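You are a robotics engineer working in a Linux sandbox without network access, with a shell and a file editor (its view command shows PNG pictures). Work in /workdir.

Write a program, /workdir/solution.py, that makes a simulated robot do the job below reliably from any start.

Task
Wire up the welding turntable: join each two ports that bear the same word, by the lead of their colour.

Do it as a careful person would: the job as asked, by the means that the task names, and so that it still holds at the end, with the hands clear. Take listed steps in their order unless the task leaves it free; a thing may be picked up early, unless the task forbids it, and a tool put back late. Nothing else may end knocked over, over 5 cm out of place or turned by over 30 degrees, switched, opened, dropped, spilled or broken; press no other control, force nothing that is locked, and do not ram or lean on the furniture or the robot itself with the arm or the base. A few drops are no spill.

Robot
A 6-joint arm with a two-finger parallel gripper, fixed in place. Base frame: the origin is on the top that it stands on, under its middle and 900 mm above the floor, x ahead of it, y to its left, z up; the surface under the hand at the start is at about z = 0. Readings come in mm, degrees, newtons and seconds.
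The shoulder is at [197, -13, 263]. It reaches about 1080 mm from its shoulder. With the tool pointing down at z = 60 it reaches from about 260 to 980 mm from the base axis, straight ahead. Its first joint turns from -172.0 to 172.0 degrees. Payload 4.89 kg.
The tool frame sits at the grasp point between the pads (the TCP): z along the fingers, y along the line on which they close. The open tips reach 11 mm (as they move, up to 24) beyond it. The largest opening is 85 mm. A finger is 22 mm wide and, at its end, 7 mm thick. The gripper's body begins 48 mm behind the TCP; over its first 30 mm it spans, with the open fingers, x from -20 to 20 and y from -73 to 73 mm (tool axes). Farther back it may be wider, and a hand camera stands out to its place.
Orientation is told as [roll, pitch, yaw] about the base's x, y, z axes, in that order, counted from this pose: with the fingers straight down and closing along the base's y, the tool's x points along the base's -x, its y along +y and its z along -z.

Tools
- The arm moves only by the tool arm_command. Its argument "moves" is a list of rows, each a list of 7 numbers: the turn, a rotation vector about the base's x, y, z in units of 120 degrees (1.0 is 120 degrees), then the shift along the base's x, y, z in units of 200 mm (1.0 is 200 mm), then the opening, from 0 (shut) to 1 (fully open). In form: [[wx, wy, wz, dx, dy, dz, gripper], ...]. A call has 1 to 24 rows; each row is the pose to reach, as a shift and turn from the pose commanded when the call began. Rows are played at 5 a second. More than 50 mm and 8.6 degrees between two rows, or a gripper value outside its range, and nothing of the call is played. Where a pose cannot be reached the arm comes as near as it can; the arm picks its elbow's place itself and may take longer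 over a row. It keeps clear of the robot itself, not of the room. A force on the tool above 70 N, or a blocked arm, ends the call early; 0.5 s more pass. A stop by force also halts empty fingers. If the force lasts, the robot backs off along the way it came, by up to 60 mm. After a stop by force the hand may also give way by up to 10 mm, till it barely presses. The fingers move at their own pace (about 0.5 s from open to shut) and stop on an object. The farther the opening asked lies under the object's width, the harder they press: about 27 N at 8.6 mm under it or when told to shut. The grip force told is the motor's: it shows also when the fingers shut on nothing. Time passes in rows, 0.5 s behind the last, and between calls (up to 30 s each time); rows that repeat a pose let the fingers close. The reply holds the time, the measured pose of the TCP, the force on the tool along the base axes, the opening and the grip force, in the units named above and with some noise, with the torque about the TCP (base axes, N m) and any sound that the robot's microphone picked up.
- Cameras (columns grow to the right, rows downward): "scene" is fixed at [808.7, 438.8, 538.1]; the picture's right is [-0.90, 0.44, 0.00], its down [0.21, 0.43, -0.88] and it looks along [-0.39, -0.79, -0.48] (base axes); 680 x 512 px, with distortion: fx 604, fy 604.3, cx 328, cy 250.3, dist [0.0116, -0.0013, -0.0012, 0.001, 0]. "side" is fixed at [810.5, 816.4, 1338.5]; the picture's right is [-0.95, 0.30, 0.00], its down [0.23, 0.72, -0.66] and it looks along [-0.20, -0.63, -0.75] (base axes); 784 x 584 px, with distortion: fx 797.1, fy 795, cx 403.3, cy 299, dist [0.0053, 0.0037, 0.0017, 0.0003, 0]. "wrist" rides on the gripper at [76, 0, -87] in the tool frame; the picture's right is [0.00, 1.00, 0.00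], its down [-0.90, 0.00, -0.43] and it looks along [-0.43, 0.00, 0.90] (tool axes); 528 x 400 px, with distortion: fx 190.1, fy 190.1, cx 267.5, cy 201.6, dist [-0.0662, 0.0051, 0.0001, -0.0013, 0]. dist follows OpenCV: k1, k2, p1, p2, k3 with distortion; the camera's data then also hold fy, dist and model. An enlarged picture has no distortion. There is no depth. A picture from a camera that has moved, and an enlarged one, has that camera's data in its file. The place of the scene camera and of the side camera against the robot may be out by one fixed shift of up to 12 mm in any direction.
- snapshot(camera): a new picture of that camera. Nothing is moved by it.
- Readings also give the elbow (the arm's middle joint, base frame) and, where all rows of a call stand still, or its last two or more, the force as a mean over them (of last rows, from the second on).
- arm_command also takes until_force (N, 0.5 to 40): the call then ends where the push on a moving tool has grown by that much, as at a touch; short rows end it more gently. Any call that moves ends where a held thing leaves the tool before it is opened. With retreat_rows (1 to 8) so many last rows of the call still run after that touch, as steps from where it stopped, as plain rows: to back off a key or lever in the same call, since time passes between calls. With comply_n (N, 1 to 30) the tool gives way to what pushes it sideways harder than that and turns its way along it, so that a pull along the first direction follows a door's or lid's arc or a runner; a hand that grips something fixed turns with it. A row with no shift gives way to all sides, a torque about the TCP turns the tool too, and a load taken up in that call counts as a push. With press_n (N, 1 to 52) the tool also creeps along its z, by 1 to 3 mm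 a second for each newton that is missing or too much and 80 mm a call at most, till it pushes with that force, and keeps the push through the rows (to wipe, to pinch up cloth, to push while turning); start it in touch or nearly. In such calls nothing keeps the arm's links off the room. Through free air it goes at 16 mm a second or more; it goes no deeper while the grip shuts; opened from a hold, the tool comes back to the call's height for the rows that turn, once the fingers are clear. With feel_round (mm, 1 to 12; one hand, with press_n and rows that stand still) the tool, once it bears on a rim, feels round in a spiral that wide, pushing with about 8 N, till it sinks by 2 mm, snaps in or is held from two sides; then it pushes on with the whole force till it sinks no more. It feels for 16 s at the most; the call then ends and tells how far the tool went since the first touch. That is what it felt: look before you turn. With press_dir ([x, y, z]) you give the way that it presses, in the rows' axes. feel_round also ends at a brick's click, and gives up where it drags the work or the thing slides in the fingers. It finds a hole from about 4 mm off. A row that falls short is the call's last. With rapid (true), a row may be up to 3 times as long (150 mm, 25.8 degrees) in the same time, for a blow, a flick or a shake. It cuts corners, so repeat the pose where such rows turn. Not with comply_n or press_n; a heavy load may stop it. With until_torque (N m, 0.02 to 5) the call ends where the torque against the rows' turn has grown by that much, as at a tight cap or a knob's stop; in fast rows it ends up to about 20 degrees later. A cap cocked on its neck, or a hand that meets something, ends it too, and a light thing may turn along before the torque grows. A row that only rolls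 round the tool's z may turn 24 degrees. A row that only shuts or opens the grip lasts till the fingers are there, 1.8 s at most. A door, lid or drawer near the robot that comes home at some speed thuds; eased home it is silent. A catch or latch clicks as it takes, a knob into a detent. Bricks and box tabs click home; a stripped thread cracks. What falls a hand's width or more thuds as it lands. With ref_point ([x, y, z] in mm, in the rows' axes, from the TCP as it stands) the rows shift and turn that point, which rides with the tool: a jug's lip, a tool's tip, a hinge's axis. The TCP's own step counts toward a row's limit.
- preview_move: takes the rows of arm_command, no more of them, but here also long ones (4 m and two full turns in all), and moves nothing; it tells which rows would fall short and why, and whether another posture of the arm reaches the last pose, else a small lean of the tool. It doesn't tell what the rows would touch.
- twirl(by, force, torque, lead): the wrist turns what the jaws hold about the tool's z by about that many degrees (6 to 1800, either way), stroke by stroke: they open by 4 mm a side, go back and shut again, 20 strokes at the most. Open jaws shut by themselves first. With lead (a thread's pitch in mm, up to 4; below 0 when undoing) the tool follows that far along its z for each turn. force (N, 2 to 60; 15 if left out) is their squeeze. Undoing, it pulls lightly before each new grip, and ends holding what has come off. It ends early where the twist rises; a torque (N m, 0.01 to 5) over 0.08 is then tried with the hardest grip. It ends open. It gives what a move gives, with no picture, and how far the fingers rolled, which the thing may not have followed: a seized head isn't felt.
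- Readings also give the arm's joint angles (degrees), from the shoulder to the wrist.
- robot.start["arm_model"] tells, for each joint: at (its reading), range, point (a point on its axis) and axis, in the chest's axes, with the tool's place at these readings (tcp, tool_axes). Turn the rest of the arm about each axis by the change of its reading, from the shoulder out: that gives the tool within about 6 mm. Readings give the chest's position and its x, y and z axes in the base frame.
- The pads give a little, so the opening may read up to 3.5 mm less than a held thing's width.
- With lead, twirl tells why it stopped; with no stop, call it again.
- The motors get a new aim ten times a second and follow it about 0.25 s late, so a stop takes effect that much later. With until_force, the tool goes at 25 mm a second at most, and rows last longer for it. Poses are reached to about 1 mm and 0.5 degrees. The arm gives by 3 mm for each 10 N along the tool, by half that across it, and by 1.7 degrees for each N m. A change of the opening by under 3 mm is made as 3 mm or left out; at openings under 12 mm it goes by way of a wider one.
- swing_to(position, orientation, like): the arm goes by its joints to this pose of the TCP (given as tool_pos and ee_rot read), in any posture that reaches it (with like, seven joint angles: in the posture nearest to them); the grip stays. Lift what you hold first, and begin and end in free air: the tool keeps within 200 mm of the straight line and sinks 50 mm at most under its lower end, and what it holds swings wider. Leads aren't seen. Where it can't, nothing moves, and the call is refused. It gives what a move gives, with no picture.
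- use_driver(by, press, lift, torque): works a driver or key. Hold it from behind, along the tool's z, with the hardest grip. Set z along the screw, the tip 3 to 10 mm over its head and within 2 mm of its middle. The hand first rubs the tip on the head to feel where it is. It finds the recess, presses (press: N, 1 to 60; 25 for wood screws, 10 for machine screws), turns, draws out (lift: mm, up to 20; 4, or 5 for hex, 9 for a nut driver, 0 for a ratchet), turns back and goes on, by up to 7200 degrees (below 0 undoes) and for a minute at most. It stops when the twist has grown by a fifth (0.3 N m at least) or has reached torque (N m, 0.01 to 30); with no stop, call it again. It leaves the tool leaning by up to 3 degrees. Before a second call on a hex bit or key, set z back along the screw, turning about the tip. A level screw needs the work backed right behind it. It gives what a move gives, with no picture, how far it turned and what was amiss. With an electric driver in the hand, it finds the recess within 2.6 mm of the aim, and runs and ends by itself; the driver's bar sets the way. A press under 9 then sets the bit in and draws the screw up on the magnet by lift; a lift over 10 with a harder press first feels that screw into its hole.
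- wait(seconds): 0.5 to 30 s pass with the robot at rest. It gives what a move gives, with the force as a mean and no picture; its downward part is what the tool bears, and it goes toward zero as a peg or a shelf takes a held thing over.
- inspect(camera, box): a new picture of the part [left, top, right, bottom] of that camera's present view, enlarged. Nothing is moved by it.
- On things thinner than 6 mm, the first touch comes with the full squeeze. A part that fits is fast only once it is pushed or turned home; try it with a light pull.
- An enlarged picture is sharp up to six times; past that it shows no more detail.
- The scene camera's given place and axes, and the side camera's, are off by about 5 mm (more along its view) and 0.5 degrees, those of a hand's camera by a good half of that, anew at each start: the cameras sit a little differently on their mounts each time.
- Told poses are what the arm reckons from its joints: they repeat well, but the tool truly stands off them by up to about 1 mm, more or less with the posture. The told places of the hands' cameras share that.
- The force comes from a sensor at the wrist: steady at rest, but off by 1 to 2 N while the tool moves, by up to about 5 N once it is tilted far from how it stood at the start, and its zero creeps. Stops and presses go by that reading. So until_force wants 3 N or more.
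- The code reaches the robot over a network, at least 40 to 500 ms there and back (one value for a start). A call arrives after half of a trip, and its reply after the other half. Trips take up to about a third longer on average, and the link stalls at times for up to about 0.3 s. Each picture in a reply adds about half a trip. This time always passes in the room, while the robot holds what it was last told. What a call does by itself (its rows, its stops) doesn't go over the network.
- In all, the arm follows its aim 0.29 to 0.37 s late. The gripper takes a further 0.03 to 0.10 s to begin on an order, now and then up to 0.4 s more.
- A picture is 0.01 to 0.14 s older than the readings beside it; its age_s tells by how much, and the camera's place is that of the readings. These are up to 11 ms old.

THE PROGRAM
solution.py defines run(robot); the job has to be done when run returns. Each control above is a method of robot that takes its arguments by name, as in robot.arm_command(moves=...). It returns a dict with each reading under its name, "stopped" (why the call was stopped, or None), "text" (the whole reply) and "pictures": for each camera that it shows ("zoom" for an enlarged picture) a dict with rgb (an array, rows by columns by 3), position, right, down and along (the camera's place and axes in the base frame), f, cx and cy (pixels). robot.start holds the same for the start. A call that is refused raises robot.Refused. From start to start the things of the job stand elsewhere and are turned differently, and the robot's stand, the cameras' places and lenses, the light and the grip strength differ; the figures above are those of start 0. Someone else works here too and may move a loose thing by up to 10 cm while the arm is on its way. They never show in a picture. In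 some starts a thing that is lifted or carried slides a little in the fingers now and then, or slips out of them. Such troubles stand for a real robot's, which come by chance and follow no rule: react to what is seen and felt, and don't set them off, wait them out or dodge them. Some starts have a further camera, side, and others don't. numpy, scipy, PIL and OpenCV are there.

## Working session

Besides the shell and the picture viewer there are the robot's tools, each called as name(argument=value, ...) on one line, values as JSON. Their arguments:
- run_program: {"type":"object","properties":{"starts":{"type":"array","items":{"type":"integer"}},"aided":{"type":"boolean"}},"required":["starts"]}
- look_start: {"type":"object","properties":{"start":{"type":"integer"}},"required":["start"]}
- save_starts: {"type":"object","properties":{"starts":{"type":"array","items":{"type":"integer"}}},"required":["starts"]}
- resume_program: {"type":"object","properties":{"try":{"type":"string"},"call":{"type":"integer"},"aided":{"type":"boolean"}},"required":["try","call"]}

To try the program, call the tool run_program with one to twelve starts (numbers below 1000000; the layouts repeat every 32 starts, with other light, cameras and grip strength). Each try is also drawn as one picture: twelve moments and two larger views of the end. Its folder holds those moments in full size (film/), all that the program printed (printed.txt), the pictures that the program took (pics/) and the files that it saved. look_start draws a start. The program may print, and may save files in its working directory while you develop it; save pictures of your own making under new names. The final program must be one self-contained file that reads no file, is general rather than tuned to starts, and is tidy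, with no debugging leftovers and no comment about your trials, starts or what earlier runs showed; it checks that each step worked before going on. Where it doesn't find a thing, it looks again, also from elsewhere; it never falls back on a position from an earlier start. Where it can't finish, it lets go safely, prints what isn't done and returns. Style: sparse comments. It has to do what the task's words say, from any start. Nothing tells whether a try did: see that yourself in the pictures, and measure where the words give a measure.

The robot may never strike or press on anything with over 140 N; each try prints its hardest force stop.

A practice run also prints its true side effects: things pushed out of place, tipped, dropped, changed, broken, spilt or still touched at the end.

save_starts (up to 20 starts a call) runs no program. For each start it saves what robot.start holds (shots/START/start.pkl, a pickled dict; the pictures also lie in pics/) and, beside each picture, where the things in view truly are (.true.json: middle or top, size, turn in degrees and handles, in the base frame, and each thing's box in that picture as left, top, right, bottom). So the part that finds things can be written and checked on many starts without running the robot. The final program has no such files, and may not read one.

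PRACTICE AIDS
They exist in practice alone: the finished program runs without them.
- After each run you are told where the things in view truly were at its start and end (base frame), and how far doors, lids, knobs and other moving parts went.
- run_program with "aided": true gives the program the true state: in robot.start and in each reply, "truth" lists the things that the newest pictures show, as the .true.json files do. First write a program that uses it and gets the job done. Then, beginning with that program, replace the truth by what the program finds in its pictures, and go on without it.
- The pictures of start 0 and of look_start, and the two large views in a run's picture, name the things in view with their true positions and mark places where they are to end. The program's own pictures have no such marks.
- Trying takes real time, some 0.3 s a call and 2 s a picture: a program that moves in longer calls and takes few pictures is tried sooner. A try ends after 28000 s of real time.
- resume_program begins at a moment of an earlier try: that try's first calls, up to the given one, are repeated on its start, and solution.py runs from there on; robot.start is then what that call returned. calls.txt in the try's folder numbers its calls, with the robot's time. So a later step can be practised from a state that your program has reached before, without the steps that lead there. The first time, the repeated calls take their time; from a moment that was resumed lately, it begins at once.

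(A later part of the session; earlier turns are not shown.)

```bash
cd /workdir; sed -n 165,316p runs/034_start1053/trace.txt | cut -c1-260
```

```text
   loose red 1.49 [ 170. -211.] -88
   loose red 1.46 [168. 150.] 88
   loose green 1.4 [123. 246.] 92
   loose green 1.19 [ 146. -115.] -84
   loose blue 1.49 [223. 216.] 88
   loose blue 1.46 [ 221. -145.] -88
   option red 0 13.4 (0.0, True) 9.0
   option red 1 31.1 (0.0, True) 9.0
   option green 0 17.5 None 0
   option green 1 13.0 (0.0, True) 9.0
   option blue 0 41.3 (0.0, True) 9.0
   option blue 1 24.6 (0.0, True) 9.0
== take green 1
   t300 [123.2 239.7 175. ] az92 [ 0. -8.] err [ 0.  -0.2  0.1] F [ 0.3 -0.2  0.2] T [0.03 0.05 0.03] w 28.8 j7 21  
   t304 [123.2 239.7 101.1] az92 [ 0. -8.] err [0.  0.4 0. ] F [ 0.4 -0.3  0.8] T [0.04 0.06 0.03] w 28.8 j7 21 {'until_force': 10} 
   fits [0.92]
lying [122.3 259.2   7. ] [ 0.1 -0.  93.6] 0.92 guess [122.5 261.    7.4] [ 0.  0. 92.]
grasp [-21.3   0.   18.7] [179.9  -8.    0. ] 29 True 0.0 0
   t306 [123.7 237.9 101.1] az94 [-0. -8.] err [-0.   0.2 -0. ] F [0.2 0.1 0.5] T [-0.01  0.03  0.02] w 28.8 j7 20 {'until_force': 10} 
   t310 [123.7 237.9  26.1] az94 [-0. -8.] err [0.4 0.  0.2] F [ 0.3 -0.2  1. ] T [0.01 0.05 0.04] w 28.8 j7 20 {'until_force': 6} 
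   t312 [123.8 237.9  26.2] az94 [-0. -8.] err [0.3 0.  0. ] F [ 0.4 -0.2  0.7] T [0.02 0.08 0.04] w 14.8 j7 20  
   t316 [123.8 237.9  96.7] az94 [-0. -8.] err [-0.2  0.4  0.1] F [1.  0.  0.1] T [-0.01  0.14  0.01] w 14.8 j7 19 {'until_force': 6} 
   fits [0.92]
held [ 0.2 -0.  -0.4] [ 0.1  0.  -0. ] 0.92
   t317 [123.8 238.   97.1] az94 [-0. -8.] err [-0.1  0.2 -0.3] F [0.9 0.1 0.2] T [-0.03  0.13  0.01] w 14.8 j7 19 {'until_force': 6} 
   t321 [ 89.  233.2  97.1] az-180 [-0. -8.] err [-0.3 -0.4  0.1] F [ 1.  -0.5 -0.2] T [ 0.08  0.15 -0.01] w 14.8 j7 -65 {'until_force': 6} 
   t324 [ 77.  233.2  59. ] az-180 [-0. -8.] err [ 0.1 -0.2  0.1] F [ 0.8 -1.   0.3] T [ 0.13  0.12 -0.02] w 14.8 j7 -67 {'until_force': 10} 
   fits [0.93]
held [-0.  -0.1 -0.1] [ 0.   0.  -0.3] 0.93
   t326 [ 54.  233.3  59. ] az-180 [-0. -8.] err [ 0.1 -0.2 -0.1] F [ 1.3 -1.1  0.2] T [ 0.15  0.18 -0.03] w 14.8 j7 -71 {'until_force': 10} 
   t328 [ 47.5 233.2  59. ] az-180 [-0. -8.] err [ 0.5 -0.3 -0.4] F [1.  0.  0.1] T [ 0.12  0.14 -0.05] w 14.8 j7 -73  
   t329 [ 41.5 233.3  59. ] az-180 [-0. -8.] err [ 0.5 -0.3 -0.2] F [ 2.  -0.3 -0.7] T [ 0.22  0.13 -0.11] w 14.8 j7 -74  
   t331 [ 35.5 233.4  58.9] az-180 [-0. -8.] err [ 1.1 -0.1 -0.1] F [ 4.6 -0.5  0.3] T [ 0.13  0.13 -0.06] w 14.8 j7 -75  
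   t332 [ 30.1 233.5  58.9] az-180 [-0. -8.] err [2.6 0.1 0.2] F [11.3  0.2 -0.3] T [ 0.18 -0.03 -0.12] w 14.8 j7 -76  
   t334 [ 26.2 233.7  58.8] az-180 [-0. -8.] err [2.1 0.2 0.3] F [10.2 -0.6  0.6] T [ 0.11 -0.04 -0.07] w 14.8 j7 -78  
   t335 [ 21.8 233.7  58.9] az-180 [-0. -8.] err [ 1.7 -0.2  0. ] F [10.1  0.2  0. ] T [ 0.16 -0.01 -0.09] w 14.8 j7 -78  
   t337 [ 17.  233.9  58.8] az-180 [-0. -8.] err [ 4.5 -0.2  0.4] F [17.8 -1.3 -0.5] T [ 0.14 -0.06 -0.09] w 14.8 j7 -79  ['heard: snap']
   t338 [ 16.5 233.9  58.8] az-180 [-0. -8.] err [ 5.  -0.3  0.4] F [20.5  0.7 -0.8] T [ 0.16 -0.08 -0.13] w 14.8 j7 -79  
   t339 [ 21.5 233.9  58.8] az-180 [-0. -8.] err [ 0.2 -0.1  0. ] F [ 2.9 -3.4 -1.3] T [ 0.16  0.06 -0.02] w 14.8 j7 -79  
pushed green True 0.0
   t341 [ 21.5 233.9  58.8] az-180 [-0. -8.] err [-0.   0.2 -0.1] F [ 1.3 -0.6  0.7] T [ 0.09  0.16 -0.04] w 25.6 j7 -79  
   t348 [ 21.5 233.9 220. ] az-180 [-0. -8.] err [-0.3  0.7  0.3] F [ 0.7 -1.1  0.1] T [ 0.15  0.1  -0.04] w 25.6 j7 -79 {'until_force': 6} 
   t350 [176.2 190.2 273.4] az-180 [0. 0.] err [0.2 0.5 0.2] F [ 0.6 -0.5  0.3] T [0.06 0.09 0.  ] w 25.6 j7 -60  
   t353 [176.2   0.2 273.4] az-180 [0. 0.] err [-0.3  0.1  0.2] F [ 1.  -0.4  0.2] T [0.05 0.18 0.  ] w 25.6 j7 -70  
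   t355 [ 176.2 -229.8  273.4] az-180 [0. 0.] err [-0.3 -0.3 -0.1] F [0.9 0.  0.5] T [0.01 0.14 0.  ] w 25.6 j7 -76  
   gap yellow -146.0 1.33 -1.25 0
   gap yellow -25.0 1.31 -1.0 0
   gap green 233.0 1.22 -0.75 0
   loose red 1.48 [ 170. -211.] -88
   loose red 1.47 [168. 149.] 88
   loose green 1.27 [152. -37.] -104
   loose blue 1.48 [223. 216.] 88
   loose blue 1.47 [ 221. -145.] -88
   option red 0 13.0 (0.0, True) 9.0
   option red 1 29.2 (0.6, True) 9.0
   option green 0 9.0 None 0
   option blue 0 38.4 (0.0, True) 9.0
   option blue 1 21.6 (0.0, True) 9.0
== tug green 0 [159.5  -6.8  24.6] [-180.    0. -104.] 7.4
   t368 [159.5  -6.8 175. ] az-104 [0. 0.] err [0.1 0.2 0.3] F [ 0.7 -0.5  0.7] T [0.07 0.1  0.  ] w 16.8 j7 -148  
   t373 [159.5  -6.8  84.6] az-104 [0. 0.] err [-0.1  0.1 -0.4] F [0.9 0.  1.1] T [-0.    0.14  0.  ] w 16.8 j7 -148 {'until_force': 10} 
   t376 [159.5  -6.8  24.6] az-104 [0. 0.] err [ 0.2 -0.1  3.9] F [ 0.3 -0.1  1.9] T [0.08 0.09 0.01] w 16.3 j7 -148 {'until_force': 6} ['stopped in row 3: the force on the tool changed by as much as was asked; the commanded pose now lies on the ro']
blocked 3.9 [ 0.08 -0.05  0.01] [-13.    2.6   0. ]
== tug green 0 [158.8 -12.8  24.6] [-180.     0.    74.5] 8.4
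   t385 [159.7  -6.9 220. ] az-104 [ 0. -0.] err [-0.2 -0.  -0.4] F [ 1.  -0.1  0.3] T [ 0.01  0.14 -0.01] w 16.8 j7 -148 {'until_force': 6} 
   t390 [158.9 -12.  180.9] az98 [ 0. -0.] err [-0.1  0.1 -0.1] F [ 1.  -0.3  0.6] T [0.04 0.16 0.01] w 16.8 j7 9  
   t391 [158.8 -12.8 175. ] az74 [0. 0.] err [ 0.3 -0.2 -0.8] F [ 0.4 -0.6  1.1] T [0.08 0.08 0.  ] w 16.8 j7 33  
   t396 [158.8 -12.8  84.6] az74 [0. 0.] err [-0.   0.3 -0.1] F [ 0.2 -0.7  1. ] T [0.09 0.03 0.01] w 16.8 j7 33 {'until_force': 10} 
   t399 [158.8 -12.8  24.6] az74 [0. 0.] err [0.3 0.2 4.3] F [0.3 0.3 2.4] T [0.04 0.09 0.  ] w 16.3 j7 33 {'until_force': 6} ['stopped in row 3: the force on the tool changed by as much as was asked; the commanded pose now lies on the ro']
blocked 4.3 [-0.05  0.06 -0.01] [13.  -3.9  0. ]
   t408 [159.  -12.6 220. ] az75 [0. 0.] err [-0.1  0.2 -0.6] F [ 0.4 -0.7  0.4] T [ 0.09  0.06 -0.02] w 16.8 j7 33 {'until_force': 6} 
   t412 [ 176.2 -229.8  273.4] az-180 [0. 0.] err [-0.3 -0.4 -0.3] F [ 0.3 -0.4  0.6] T [ 0.05  0.06 -0.01] w 16.8 j7 -76  
   t414 [176.2   0.2 273.4] az-180 [0. 0.] err [-0.1  0.3 -0.5] F [ 0.8 -0.8  0.4] T [0.1  0.1  0.01] w 16.8 j7 -70  
   t417 [176.2 190.2 273.4] az-180 [0. 0.] err [-0.3  0.2 -0.7] F [ 0.4 -0.7  0.7] T [0.11 0.04 0.  ] w 16.8 j7 -60  
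   gap yellow -146.0 1.24 -1.25 0
   gap yellow -25.0 1.22 -0.75 0
   gap green 233.0 1.33 -0.5 0
   loose red 1.47 [168. 150.] 88
   loose red 1.43 [ 171. -210.] -88
   loose green 1.24 [152. -37.] -104
   loose blue 1.48 [223. 216.] 88
   loose blue 1.46 [ 221. -145.] -88
   option red 0 13.0 (0.0, True) 9.0
   option red 1 29.3 (0.6, True) 9.0
   option green 0 11.0 None 5.0
   option blue 0 38.4 (0.0, True) 9.0
   option blue 1 21.6 (0.0, True) 9.0
== tug green 0 [159.5  -6.8  24.6] [-180.    0. -104.] 7.3
   t430 [159.5  -6.8 175. ] az-104 [0. 0.] err [-0.4 -0.5 -0.3] F [ 1.  -0.4  0.9] T [0.06 0.16 0.01] w 16.8 j7 -148  
   t434 [159.5  -6.8  84.6] az-104 [0. 0.] err [ 0.3 -0.1  0. ] F [0.4 0.  1. ] T [-0.01  0.07  0.  ] w 16.8 j7 -148 {'until_force': 10} 
   t438 [159.5  -6.8  24.6] az-104 [0. 0.] err [ 0.5 -0.3  3.8] F [0.1 0.  2.4] T [0.09 0.08 0.01] w 16.3 j7 -148 {'until_force': 6} ['stopped in row 3: the force on the tool changed by as much as was asked; the commanded pose now lies on the ro']
blocked 3.8 [0.1  0.01 0.01] [13.  -2.6 -0. ]
== tug green 0 [159.5  -9.   24.6] [180.    0.   74.3] 8.3
   t446 [160.   -7.1 220. ] az-104 [-0. -0.] err [-0.   0.1  0.1] F [ 0.5 -0.4  0. ] T [ 0.05  0.09 -0.01] w 16.8 j7 -148 {'until_force': 6} 
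   t451 [159.6  -8.7 180.9] az98 [-0. -0.] err [-0.  -0.3 -0.1] F [ 1.1 -0.8  0.6] T [0.12 0.16 0.  ] w 16.8 j7 10  
   t453 [159.5  -9.  175. ] az74 [0. 0.] err [0.1 0.1 0. ] F [ 0.7 -1.   0.5] T [0.15 0.12 0.01] w 16.8 j7 33  
   t458 [159.5  -9.   84.6] az74 [0. 0.] err [ 0.1  0.5 -0.4] F [ 1.  -0.3  0.6] T [0.02 0.13 0.02] w 16.8 j7 33 {'until_force': 10} 
   t461 [159.5  -9.   24.6] az74 [0. 0.] err [0.3 0.1 4.1] F [-0.2  0.1  2.7] T [0.05 0.03 0.03] w 16.3 j7 33 {'until_force': 6} ['stopped in row 3: the force on the tool changed by as much as was asked; the commanded pose now lies on the ro']
blocked 4.1 [ 0.03 -0.1   0.01] [-13.    3.9  -0. ]
   t470 [159.8  -8.9 220. ] az75 [-0. -0.] err [ 0.  -0.1 -0.3] F [ 0.4 -0.9  0. ] T [ 0.12  0.07 -0.02] w 16.8 j7 33 {'until_force': 6} 
   t473 [ 176.2 -229.8  273.4] az-180 [0. 0.] err [ 0.3  0.1 -0.4] F [ 0.9 -0.7  0.7] T [ 0.11  0.15 -0.01] w 16.8 j7 -76  
   t476 [176.2   0.2 273.4] az-180 [0. 0.] err [-0.4  0.2 -0.2] F [ 0.9 -0.9  0.1] T [0.14 0.12 0.  ] w 16.8 j7 -70  
   t478 [176.2 190.2 273.4] az-180 [0. 0.] err [-0.2  0.2 -0.4] F [ 0.7 -0.5  0.5] T [0.07 0.09 0.01] w 16.8 j7 -60  
   gap yellow -146.0 1.24 -0.5 0
   gap yellow -25.0 1.18 0.25 0
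   gap green 233.0 1.23 -0.75 0
   loose red 1.46 [ 171. -210.] -88
   loose red 1.45 [168. 150.] 88
   loose green 1.27 [151. -38.] -104
   loose blue 1.48 [223. 216.] 88
   loose blue 1.46 [ 221. -145.] -88
   option red 0 13.0 (0.0, True) 9.0
   option red 1 29.3 (0.6, True) 9.0
   option green 0 10.5 (6.5, False) inf
   option blue 0 38.4 (0.0, True) 9.0
   option blue 1 21.6 (0.0, True) 9.0
== take green 0
   t490 [141.6 -75.9 175. ] az76 [0. 0.] err [ 0.2 -0.2 -0.6] F [ 1.  -1.1  0.5] T [0.14 0.17 0.02] w 16.8 j7 28  
   t494 [141.6 -75.9 100.4] az76 [0. 0.] err [0.1 0.3 0.1] F [ 0.7 -1.   0.6] T [0.14 0.12 0.02] w 16.8 j7 28 {'until_force': 10} 
   fits [0.77]
lying [147.8 -51.9   7. ] [  -0.     0.1 -106.1] 0.77 guess [147.4 -52.6   7.4] [   0.    0. -104.]
grasp [16. -0. 18.] [180.   0. 180.] 15 False 6.2 0
   t496 [143.4 -67.3 100.3] az74 [-0. -0.] err [ 0.1 -0.3 -0. ] F [ 1.4 -0.8  0.7] T [0.11 0.2  0.02] w 16.8 j7 30 {'until_force': 10} 
   t500 [143.4 -67.3  25.3] az74 [-0. -0.] err [-0.  -0.1 -0.5] F [ 0.8 -0.6  1. ] T [0.09 0.15 0.03] w 16.3 j7 30 {'until_force': 6} 
   t502 [143.4 -67.3  25.2] az74 [-0. -0.] err [-0.  -0.1 -0.4] F [ 0.8 -0.4  0.6] T [0.06 0.13 0.03] w 6.0 j7 30  
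back out [12. 40.  0.]
   t505 [154.9 -27.5  34.4] az74 [-0. -0.] err [-2.8 -9.7  1. ] F [-1.6 -2.9  0. ] T [ 0.17  0.2  -0.03] w 6.0 j7 32 {'until_force': 6} ['stopped in row 2: the force on the tool changed by as much as was asked; the commanded pose now lies on the ro']
   t506 [152.1 -37.2  44. ] az74 [0. 0.] err [-0.1  0.5 -0.9] F [-1.  -2.3  0.2] T [ 0.13  0.15 -0.04] w 6.0 j7 32 {'until_force': 6} 
put down [120.  113.2  26. ] [  0.   0. -75.]
   t509 [124.1  97.7  44. ] az105 [0. 0.] err [  23.7 -121.6   -0.6] F [-3.6 -3.9  0.6] T [ 0.09  0.15 -0.03] w 6.0 j7 29 {'until_force': 6} ['stopped in row 2: the force on the tool changed by as much as was asked; the commanded pose now lies on the ro']
   t511 [147.8 -23.9  25.8] az77 [-0.  0.] err [-0.7  0.1  1.1] F [-7.6 -5.5  2.3] T [0.14 0.18 0.  ] w 6.0 j7 29 {'until_force': 6} 
   t514 [147.8 -23.9  25.8] az77 [-0.  0.] err [-4.5 -2.2  2.7] F [-5.9 -3.6  1.3] T [0.11 0.18 0.05] w 26.4 j7 29  
   t516 [147.8 -23.9 220. ] az77 [-0.  0.] err [  -2.5   -0.4 -155.3] F [-4.2 -3.6 -0.6] T [0.15 0.08 0.05] w 26.4 j7 29 {'until_force': 6} ['stopped in row 2: the force on the tool changed by as much as was asked; the commanded pose now lies on the ro']
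hooked [ 1.7  0.  -1.9]
   t518 [162.8 -23.9  55. ] az77 [-0.  0.] err [0.8 0.4 1. ] F [-0.3 -1.7  0.6] T [0.13 0.09 0.06] w 49.2 j7 31 {'until_force': 12} 
   t521 [163.  -23.8 220. ] az77 [-0.  0.] err [  -0.6   -0.6 -126.2] F [-2.4 -2.4 -0.5] T [0.09 0.08 0.11] w 49.2 j7 30 {'until_force': 6} ['stopped in row 2: the force on the tool changed by as much as was asked; the commanded pose now lies on the ro']
hooked [ 3.5  1.2 -1.8]
   t524 [177. -19.  55.] az77 [-0.  0.] err [-1.2  0.1  0.2] F [-8.  -4.4  0.7] T [0.11 0.22 0.26] w 49.9 j7 32 {'until_force': 12} 
   t527 [177. -19. 220.] az77 [-0.  0.] err [  -4.4   -1.1 -140.9] F [-6.2 -2.8 -1.7] T [-0.04  0.13  0.21] w 49.9 j7 31 {'until_force': 6} ['stopped in row 1: the force on the tool changed by as much as was asked; the commanded pose now lies on the ro']
hooked [-0.3  0.8 -3. ]
   t529 [171.7  -5.   55. ] az112 [0. 0.] err [1.9 0.5 0.9] F [ 0.1 -1.8  0.5] T [0.2  0.   0.01] w 49.2 j7 -2 {'until_force': 12} 
   t532 [172.2  -4.9 220. ] az112 [0. 0.] err [  -0.6    0.3 -133.5] F [-3.6 -3.2 -1.4] T [0.12 0.14 0.06] w 49.6 j7 -2 {'until_force': 6} ['stopped in row 1: the force on the tool changed by as much as was asked; the commanded pose now lies on the ro']
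hooked [ 2.3  0.4 -2.7]
   t533 [186.5  -2.4  55. ] az42 [-0.  0.] err [-15.1  -3.7  19.1] F [-7.3 -4.7 -1.5] T [0.05 0.17 0.21] w 49.9 j7 20 {'until_force': 12} ['stopped in row 5: the force on the tool changed by as much as was asked; the commanded pose now lies on the ro']
   t535 [171.4  -6.1 220. ] az89 [0. 1.] err [  -3.6   -0.9 -132.2] F [-6.2 -4.2 -1.9] T [0.05 0.11 0.2 ] w 49.9 j7 20 {'until_force': 6} ['stopped in row 1: the force on the tool changed by as much as was asked; the commanded pose now lies on the ro']
hooked [-0.3 -0.6 -3.2]
   t538 [179.8 -15.8  55. ] az112 [-0.  0.] err [1.5 0.9 1. ] F [-2.4 -1.5  0.8] T [0.12 0.05 0.03] w 49.6 j7 -2 {'until_force': 12} 
   t540 [179.8 -15.8 220. ] az112 [0. 0.] err [  -1.     0.5 -136.5] F [-4.9 -2.1 -1.5] T [0.11 0.15 0.05] w 49.9 j7 -2 {'until_force': 6} ['stopped in row 1: the force on the tool changed by as much as was asked; the commanded pose now lies on the ro']
hooked [ 1.   1.5 -2.8]
   t542 [188.1  -3.3  55. ] az77 [-0.  0.] err [-7.1 -6.5 10.4] F [-6.3 -4.  -0.2] T [0.04 0.18 0.18] w 49.9 j7 19 {'until_force': 12} ['stopped in row 5: the force on the tool changed by as much as was asked; the commanded pose now lies on the ro']
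   t544 [181.   -9.9 220. ] az91 [1. 1.] err [  -2.8   -1.2 -139.4] F [-5.4 -3.6 -1.3] T [0.07 0.12 0.15] w 49.9 j7 19 {'until_force': 6} ['stopped in row 1: the force on the tool changed by as much as was asked; the commanded pose now lies on the ro']
   t546 [178.2 -11.1 250. ] az91 [1. 1.] err [  -4.4   -1.  -153.1] F [-6.5 -4.1 -2.6] T [0.08 0.09 0.16] w 49.9 j7 18 {'until_force': 10} ['stopped in row 1: the force on the tool changed by as much as was asked; the commanded pose now lies on the ro']
```

```bash
cd /workdir; cat src/b_survey.py; cat /tmp/chart.py /tmp/opt.py /tmp/mkres.py /tmp/body_go.py /tmp/at.py
```

```text
# What lies on the bench

MAP_CORNER = np.array([-120, -520])
MAP_SIZE = (520, 1000)
GRID = np.dstack([*(np.indices(MAP_SIZE) + MAP_CORNER[:, None, None]), np.full(MAP_SIZE, FLAT)])
BOX_HEIGHT = 114.0
CLUTTER_HEIGHT = 120.0


def plug_pattern():
    """Points of a plug seen from above, with the weights of its colour and of black there."""
    body = range(-2, -31, -4)
    parts = ((body, (-5.5, 0, 5.5), 1.0, 0), (body, (-11, 11), -0.7, 0),
             ((3, 6), (-5.5, 5.5), -0.3, 0), ((-36, -39), (-7, 7), -0.2, 0),
             ((-37, -39.5), (0,), -0.1, 0.25), ((-46, -49, -52), (0,), 0.25, 0),
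             ((15, 20, 25), (0,), -0.15, 0))
    rows = [(x, y, 0, own / len(xs) / len(ys), black / len(xs) / len(ys))
            for xs, ys, own, black in parts for x in xs for y in ys]
    return np.array(rows)[:, :3], np.array(rows)[:, 3:]


PLUG_PATTERN = plug_pattern()


def shades(rgb, wood, colour):
    """How much of the colour, and how much black, there is."""
    own = np.clip(tint(rgb, wood, colour) / 0.7, 0, 1)
    black = np.clip(1.6 - 4 * rgb.max(-1) / wood.max(), 0, 1)
    return np.stack([own, black], -1).astype(np.float32)


def cells(points):
    index = np.clip(np.round(points[..., :2] - MAP_CORNER), 0, np.subtract(MAP_SIZE, 1))
    return index[..., 0].astype(int), index[..., 1].astype(int)


def spot_plugs(chart, allowed):
    """Scores and poses of what looks like a plug in a map of shades."""
    core = cv2.GaussianBlur(chart[..., 0], (0, 0), 4.5) * allowed
    points, weights = PLUG_PATTERN
    angles = np.arange(-180, 180, 4)
    spun = np.array([(points + BODY / 2 * X) @ turn("z", angle).T for angle in angles])
    found = []
    while core.max() > 0.55 and len(found) < 6:
        peak = np.unravel_index(core.argmax(), MAP_SIZE)
        middles = GRID[peak] + lattice(range(-8, 9), range(-8, 9), [0])
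        scores = (chart[cells(middles[:, None, None] + spun)] * weights).sum((2, 3))
        place, angle = np.unravel_index(scores.argmax(), scores.shape)
        axes = turn("z", angles[angle])
        found.append((scores.max(), pose(middles[place] + axes @ X * BODY / 2, axes)))
        cv2.circle(core, (int(peak[1]), int(peak[0])), 22, 0, -1)
    return found


def middle_of(plug):
    return apply(plug, -BODY / 2 * X)


def at_port(port, gap=0.0, droop=0.0):
    return pose(port, turn("z", 180) @ turn("y", -droop)) @ pose(-gap * X)


def drooping(colour, port, gap):
    """A plug that is left less than half way in sags."""
    return at_port(port, gap, np.interp(gap / PIN[colour], (0.45, 0.65, 1), (0, 10, 20)))


class Survey:
    """The plugs in and out of their ports, and the heights of what the hand must not meet."""

    def __init__(self, views, ports):
        self.views, self.ports, self.wood = views, ports, views[0].wood
        pixels = [view.project(GRID) for view in views]
        self.charts = [(view, view.sample(p), view.inside(p)) for view, p in zip(views, pixels)]
        self.gaps = {(colour, end): self.gap(colour, port)
                     for colour in COLOURS for end, port in enumerate(ports[colour])}
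        self.edge, self.fixed = self.fixed_things()
        self.loose = {colour: self.loose_plugs(colour) for colour in COLOURS}
        self.leads = {colour: self.lead(colour) for colour in COLOURS}
        self.loops = self.loop_map()

    def nearest_view(self, point):
        return min(self.views, key=lambda view: abs(view.eye[1] - point[1]))

    def free_ends(self, colour):
        return [end for end in (0, 1) if self.gaps[colour, end] is None]

    def gap(self, colour, port):
        """How far a plug in this port stands off the panel, or None where there is none."""
        points, weights = (part[PLUG_PATTERN[0][:, 0] < -8] for part in PLUG_PATTERN)
        line = np.arange(-TAIL - 4.2, -NECK + 4.6, 0.5)
        collar = np.where((line > -TAIL) & (line < -NECK), 1, -1) / len(line)
        points = np.r_[points, np.outer(line, X)] + Z
        weights = np.r_[weights, np.outer(collar, (0, 1))]
        gaps = np.arange(-2, PIN[colour], 0.25)
        places = np.array([apply(drooping(colour, port, gap), points) for gap in gaps])
        views = [view for view in self.views if view.inside(view.project(places)).all()]
        seen = [shades(view.sample(view.project(places)), self.wood, colour)
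                for view in views or [self.nearest_view(port)]]
        scores = (np.mean(seen, 0) * weights).sum((1, 2))
        trace("   gap", colour, port[1].round(), scores.max().round(2), gaps[scores.argmax()], 0) if scores.max() > 0.4 else None  # DEBUG
        return gaps[scores.argmax()] if scores.max() > 0.8 else None

    def fixed_things(self):
        x, y = GRID[..., 0], GRID[..., 1]
        strange = np.ones(MAP_SIZE, bool)
        for view, rgb, inside in self.charts:
            rgb = cv2.blur(rgb, (3, 3))
            odd = (np.hypot(*chroma(rgb, self.wood)) > 0.27) | (rgb[..., 1] < 0.3 * self.wood[1])
            strange &= odd | ~inside
            if view is self.nearest_view(Z):
                light = np.median(rgb[:, np.abs(y[0]) < 200, 0], 1)
                fall = (light - np.roll(light, -5)) * (np.abs(x[:, 0] - 250) < 90)
                edge = x[fall.argmax(), 0] + 5
        clutter = strange & (x > 0) & (x < edge - 3)
        clutter = cv2.morphologyEx(clutter.astype(np.uint8), cv2.MORPH_OPEN, disc(15))
        heights = CLUTTER_HEIGHT * cv2.dilate(clutter, disc(5))
        heights[x[:, 0] > edge - 20] = heights[x[:, 0] == edge - 20]
        row = [port[1] for pair in self.ports.values() for port in pair]
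        along = (y > min(row) - 44) & (y < max(row) + 44)
        heights[along & (x < 19)] = 6
        heights[(along | (y > 0)) & (x < 2.5)] = BOX_HEIGHT
        for (colour, end), gap in self.gaps.items():
            if gap is not None:
                aside = np.abs(y - self.ports[colour][end][1])
                heights[(aside < 10) & (x >= 2.5) & (x < gap + TAIL + 10)] = PORT_HEIGHT + 10
        return edge, heights

    def loose_plugs(self, colour):
        """From left to right."""
        plugged = [at_port(self.ports[colour][end], self.gaps[colour, end])
                   for end in (0, 1) if self.gaps[colour, end] is not None]
        found = []
        allowed = (GRID[..., 0] > 4) & (self.fixed < CLUTTER_HEIGHT)
        for view, rgb, inside in self.charts:
            taken = [view.on_plane(view.project(middle_of(p)), 2, FLAT)[0] for p in plugged]
            for score, plug in spot_plugs(shades(rgb, self.wood, colour), allowed & inside):
                middle = middle_of(plug)
                nearest = self.nearest_view(middle)
                aside = abs(view.eye[1] - middle[1]) - abs(nearest.eye[1] - middle[1])
                if score > 0.8 and aside < 50 and all(norm(middle - t) > 18 for t in taken):
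                    found.append((score - aside / 300, plug))
        plugs = []
        for score, plug in sorted(found, key=lambda f: -f[0]):
            if all(norm(middle_of(plug) - middle_of(other)) > 25 for other in plugs):
                plugs.append(plug)
                trace("   loose", colour, round(score, 2), middle_of(plug)[:2].round(), round(heading(plug)))  # DEBUG
        return sorted(plugs[:2 - len(plugged)], key=lambda plug: plug[1, 3])

    def heights(self, but=None):
        """With the loose plugs, other than the given one."""
        heights = self.fixed.copy()
        for colour, plugs in self.loose.items():
            body = lattice(np.arange(-NECK, 0, 0.7), np.arange(-8, 8, 0.7), [FLAT])
            pin = lattice(np.arange(0, PIN[colour], 0.7), np.linspace(-2.4, 2.4, 8), [3.8])
            for plug in plugs:
                if plug is not but:
                    points = apply(plug, np.r_[body, pin])
                    np.maximum.at(heights, cells(points), points[:, 2])
        return heights

    def crowding(self, points, own):
        """For each point, whether the views agree that another lead runs there."""
        shown = np.zeros((len(self.views), len(COLOURS), *points.shape[:-1]), bool)
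        unseen = []
        for view, colours in zip(self.views, shown):
            pixels = view.project(points)
            rgb, inside = view.sample(pixels), view.inside(pixels)
            colours[:] = [(tint(rgb, view.wood, colour) > 0.35) & inside for colour in COLOURS]
            unseen.append(~inside | colours[COLOURS.index(own)])
        others = np.delete(shown, COLOURS.index(own), 1)
        return ((others | np.array(unseen)[:, None]).all(0) & others.any(0)).any(0)

    def known_ends(self, colour):
        plugged = [port + TAIL * X for end, port in enumerate(self.ports[colour])
                   if self.gaps[colour, end] is not None]
        return plugged + [apply(plug, -TAIL * X) for plug in self.loose[colour]]

    def lead(self, colour):
        """The points of the map that show this colour and hang together with one of its plugs."""
        nearest = np.argmin([np.abs(view.eye[1] - GRID[..., 1]) for view in self.views], 0)
        own = np.choose(nearest, [(tint(rgb, self.wood, colour) > 0.5) & inside
                                  for _, rgb, inside in self.charts])
        own &= self.fixed < BOX_HEIGHT
        labels = cv2.connectedComponents(cv2.dilate(own.astype(np.uint8), disc(12)))[1]
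        return GRID[own & np.isin(labels, [labels[cells(end)] for end in self.known_ends(colour)])]

    def loop_map(self):
        """For each cell, how far it lies from what the loops of finished leads enclose."""
        clear = np.ones(MAP_SIZE, np.uint8)
        for colour in COLOURS:
            if not self.free_ends(colour):
                rows, columns = cells(np.r_[self.leads[colour], self.ports[colour]])
                cv2.fillConvexPoly(clear, cv2.convexHull(np.c_[columns, rows].astype(np.int32)), 0)
        return cv2.distanceTransform(clear, cv2.DIST_L2, 5)

    def in_loop(self, points, margin=0):
        return self.loops[cells(points)] <= margin

    def pin_covered(self, colour, plug):
        pin = apply(plug, lattice(np.arange(2, PIN[colour] + 4, 3), (-3, 0, 3), [3]))
        return self.in_loop(pin, 4).any() or self.crowding(pin, colour).sum() > 1

    def cord_poses(self, colour):
        """Places and directions along a lead, where it runs straight and uncovered."""
        points = self.leads[colour]
        points = points[(self.fixed[cells(points)] < PORT_HEIGHT) & (points[:, 0] < self.edge - 10)]
        poses = []
        for point in points[::5]:
            near = points[norm(points - point, axis=1) < 14]
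            middle = near.mean(0)
            if 90 < len(near) < 240 and all(norm(middle - p[:3, 3]) > 12 for p in poses):
                _, spread, (along, *_) = np.linalg.svd(near - middle, full_matrices=False)
                if spread[0] > 3 * spread[1]:
                    poses.append(pose(middle, np.array([along, np.cross(Z, along), Z]).T))
        return poses

    def cord_end(self, colour):
        """Where a plug that is not seen would be if its cord ran straight on, or None."""
        known, poses = self.known_ends(colour), self.cord_poses(colour)
        if not poses:
            return None
        last = max(poses, key=lambda p: norm(p[:3, 3] - known[0]))
        way = last[:3, 3] - known[0]
        axes = last[:3, :3] @ turn("z", 180 * (way @ last[:3, 0] < 0))
        return pose(last[:3, 3], axes) @ pose((np.clip(CORD - norm(way), 0, 110) + TAIL) * X)
exec(open('/tmp/lib.py').read())
def surveys(run):
    F,M,P,wood=calib(run);S=[]
    for f in [f[:-4] for f in sorted(glob.glob(run+'/pics/*zoom.png'),key=lambda f:int(os.path.basename(f).split('_')[0]))]:
        e=apply(inv(F),json.load(open(f+'.json'))['position'])
        if e[2]<335: continue
        if e[0]<140 and (not S or sum(x<140 for _,x in S[-1])==3): S.append([])
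        if not S: S.append([])
        S[-1].append((f,e[0]))
    return F,M,wood,[[f for f,x in s] for s in S]
def chart(F,M,wood,fs):
    vs=[load(f,F,M,wood) for f in fs[:3]]
    near=np.argmin([np.abs(v.eye[1]-GRID[...,1]) for v in vs],0)
    im=np.zeros((*MAP_SIZE,3))
    for k,v in enumerate(vs): im[near==k]=v.sample(v.project(GRID))[near==k]
    return np.ascontiguousarray(im[90:450,90:930,::-1].astype(np.uint8))
if __name__=='__main__':
    ims=[]
    for a in sys.argv[1:]:
        r,s,ks=a.split(':');F,M,wood,S=surveys('runs/%s_start%s'%(r,s))
        for k in ks.split(','):
            n='/tmp/c%s_%s.png'%(s,k);cv2.imwrite(n,chart(F,M,wood,S[int(k)]));ims.append(n)
    os.system('python3 mont.py 2 800 '+' '.join(ims))
# opt.py RUN:START:i,j  -> options the current code sees in those surveys
exec(open('/tmp/chart.py').read().split("if __name__")[0])
class R:
    Refused=Exception
for a in sys.argv[1:]:
    r,s,ks=a.split(':');run='runs/%s_start%s'%(r,s);F,M,wood,S=surveys(run);P=calib(run)[2]
    R.start=pickle.load(open('shots/%d/start.pkl'%(int(s)%32),'rb'));m.trace=lambda *a:None
    job=Wiring(R);job.arm.set_frame(F);job.ports=P
    for k in ks.split(','):
        job.survey=sv=Survey([load(f,F,M,wood) for f in S[int(k)]],P);t=time.time();out=[]
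        for (c,e),(plug,seen) in job.open_ends():
            w=grasps(job.arm,sv,sv.heights(plug),c,plug,e);cg=cord_grasps(job.arm,sv,c,plug)
            if w and w[0].cost<1: continue
            out.append('%s%d %s tug%s'%(c[0],e,'%.1f/o%g/back%.0f/z%.1f'%(w[0].cost,w[0].opening,-apply(inv(plug)@w[0].tool,TIP*Z)[0],lowest(w[0].tool,w[0].opening)) if w else None,'%.1f'%cg[0].cost if cg else None))
        print(s,k,' | '.join(out),'(%.1fs)'%(time.time()-t))
# mkres.py run body.py : builds solution.py that resumes with the run's calibration
exec(open('/tmp/lib.py').read())
run=sys.argv[1];F,M,P,wood=calib('runs/'+run);s=int(run.split('start')[-1])
st=pickle.load(open('shots/%d/start.pkl'%(s%32),'rb'))
first={k:st[k] for k in('arm_model','chest position','tool_pos','ee_rot','gripper_width')}
w=load('runs/%s/pics/000_wrist'%run)
txt='''
import json
_F=np.array(%r);_M=np.array(%r);_P={k:[np.array(p) for p in v] for k,v in %r.items()};_W=np.array(%r);_first=%r;_pic=%r;_cam=np.array(%r)
def resumed(robot):
    now=robot.start
    _pic["rgb"]=np.zeros((400,528,3),np.uint8)
    robot.start={**now,**_first,"pictures":{"wrist":_pic}}
    job=Wiring(robot);job.arm.reply=now;job.arm.frame=_F;job.arm.aim=job.arm.tool;job.arm.opening=min(85,job.arm.width)
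    job.mount,job.ports,job.wood,job.camera=_M,_P,_W,_cam
    job.find_ports=lambda:None
    return job
'''
pic=json.load(open('runs/%s/pics/000_wrist.json'%run))
l=[x for x in open('runs/%s/trace.txt'%run) if x.startswith('camera')][0];n=[float(x) for x in re.findall(r'-?\d+\.?\d*',l)]
cam=pose(n[:3],turn('xyz',n[3:6]))
J=lambda o:json.loads(json.dumps(o,default=lambda a:np.asarray(a).tolist()))
open('/tmp/res.py','w').write(txt%(F.tolist(),M.tolist(),J(P),wood.tolist(),J(first),pic,cam.tolist())+open(sys.argv[2]).read())
os.system('python3 build.py /tmp/res.py')
def run(robot):
    job = resumed(robot)
    job.wire_up()
    job.stand_clear()
    print(job.undone, {k[0][0] + str(k[1]): len(v) for k, v in job.setbacks.items() if v})
# at.py RUN_startN step... -> call number just before each step's first move
import sys,re
t=open('/workdir/runs/%s/trace.txt'%sys.argv[1]).read().split('\n== ')
calls=[(int(l.split()[0]),float(l.split()[1]),l.split()[3]) for l in open('/workdir/runs/%s/calls.txt'%sys.argv[1]) if l[0].isdigit()]
for k in map(int,sys.argv[2:]):
    last=float(re.findall(r'\n   t(\d+) ',t[k])[-1]);print(k,t[k+1].split('\n')[0][:40],[c for c in calls if c[1]<last+0.7][-1])
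```

```bash
cd /workdir; python3 /tmp/chart.py 034:1053:3,6; ls runs/034_start1053/pics | grep png | tail -8; cat mont.py; sed -n 1,60p src/a_vision.py
```

```text
178_zoom.png
191_zoom.png
193_zoom.png
195_zoom.png
209_zoom.png
211_zoom.png
213_zoom.png
216_zoom.png
import sys,cv2,numpy as np
def mont(files,out,cols=3,w=560,h=424):
    ims=[]
    for f in files:
        im=cv2.imread(f) if isinstance(f,str) else f
        s=min(w/im.shape[1],h/im.shape[0])
        im=cv2.resize(im,None,fx=s,fy=s,interpolation=cv2.INTER_AREA if s<1 else cv2.INTER_CUBIC)
        c=np.zeros((h,w,3),np.uint8);c[:min(h,im.shape[0]),:min(w,im.shape[1])]=im[:h,:w]
        if isinstance(f,str): cv2.putText(c,f.split('/')[-1][:-4],(4,14),0,0.5,(255,0,255),1)
        ims.append(c)
    while len(ims)%cols: ims.append(np.zeros((h,w,3),np.uint8))
    cv2.imwrite(out,np.vstack([np.hstack(ims[i:i+cols]) for i in range(0,len(ims),cols)]),[1,93])
if __name__=='__main__':
    mont(sys.argv[3:],'pics/m.jpg',int(sys.argv[1]),int(sys.argv[2]),int(int(sys.argv[2])*max(cv2.imread(f).shape[0]/cv2.imread(f).shape[1] for f in sys.argv[3:])))
"""Wires up the welding turntable.

Ports that bear the same word have rings of the same colour; the lead of that colour joins them.
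Work is done in the bench frame (mm): x out of the port panel, y along it, z up.
A plug's frame sits on the front face of its body, with x along the pin.
"""
from dataclasses import dataclass, replace
from functools import cache
from itertools import product

import cv2
import numpy as np
from numpy.linalg import inv, norm
from scipy.optimize import least_squares
from scipy.spatial.transform import Rotation
from scipy.stats import siegelslopes

COLOURS = ("red", "yellow", "green", "blue")
WOOD = np.array([203.0, 182.0, 148.0])
PIN = {"red": 9.5, "yellow": 29.5, "green": 29.5, "blue": 29.5}
FLAT = 7.4
BODY = 30.1
NECK = 33.15
TAIL = 42.5
CORD = 310.0
PORT_HEIGHT = 40.0
RING = 15.25
X, _, Z = np.eye(3)


# Geometry

def turn(axis, degrees):
    return Rotation.from_euler(axis, degrees, degrees=True).as_matrix()


def pose(position=(0, 0, 0), axes=np.eye(3)):
    matrix = np.eye(4)
    matrix[:3, :3], matrix[:3, 3] = axes, position
    return matrix


def nudge(six):
    return pose(six[:3], Rotation.from_rotvec(six[3:], degrees=True).as_matrix())


def shifted(matrix, offset):
    return pose(offset) @ matrix


def apply(matrix, points):
    return np.asarray(points, float) @ matrix[:3, :3].T + matrix[:3, 3]


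def mean_pose(poses):
    mean = np.mean(poses, 0)
    return pose(mean[:3, 3], Rotation.from_matrix(mean[:3, :3]).as_matrix())


def heading(matrix):
```

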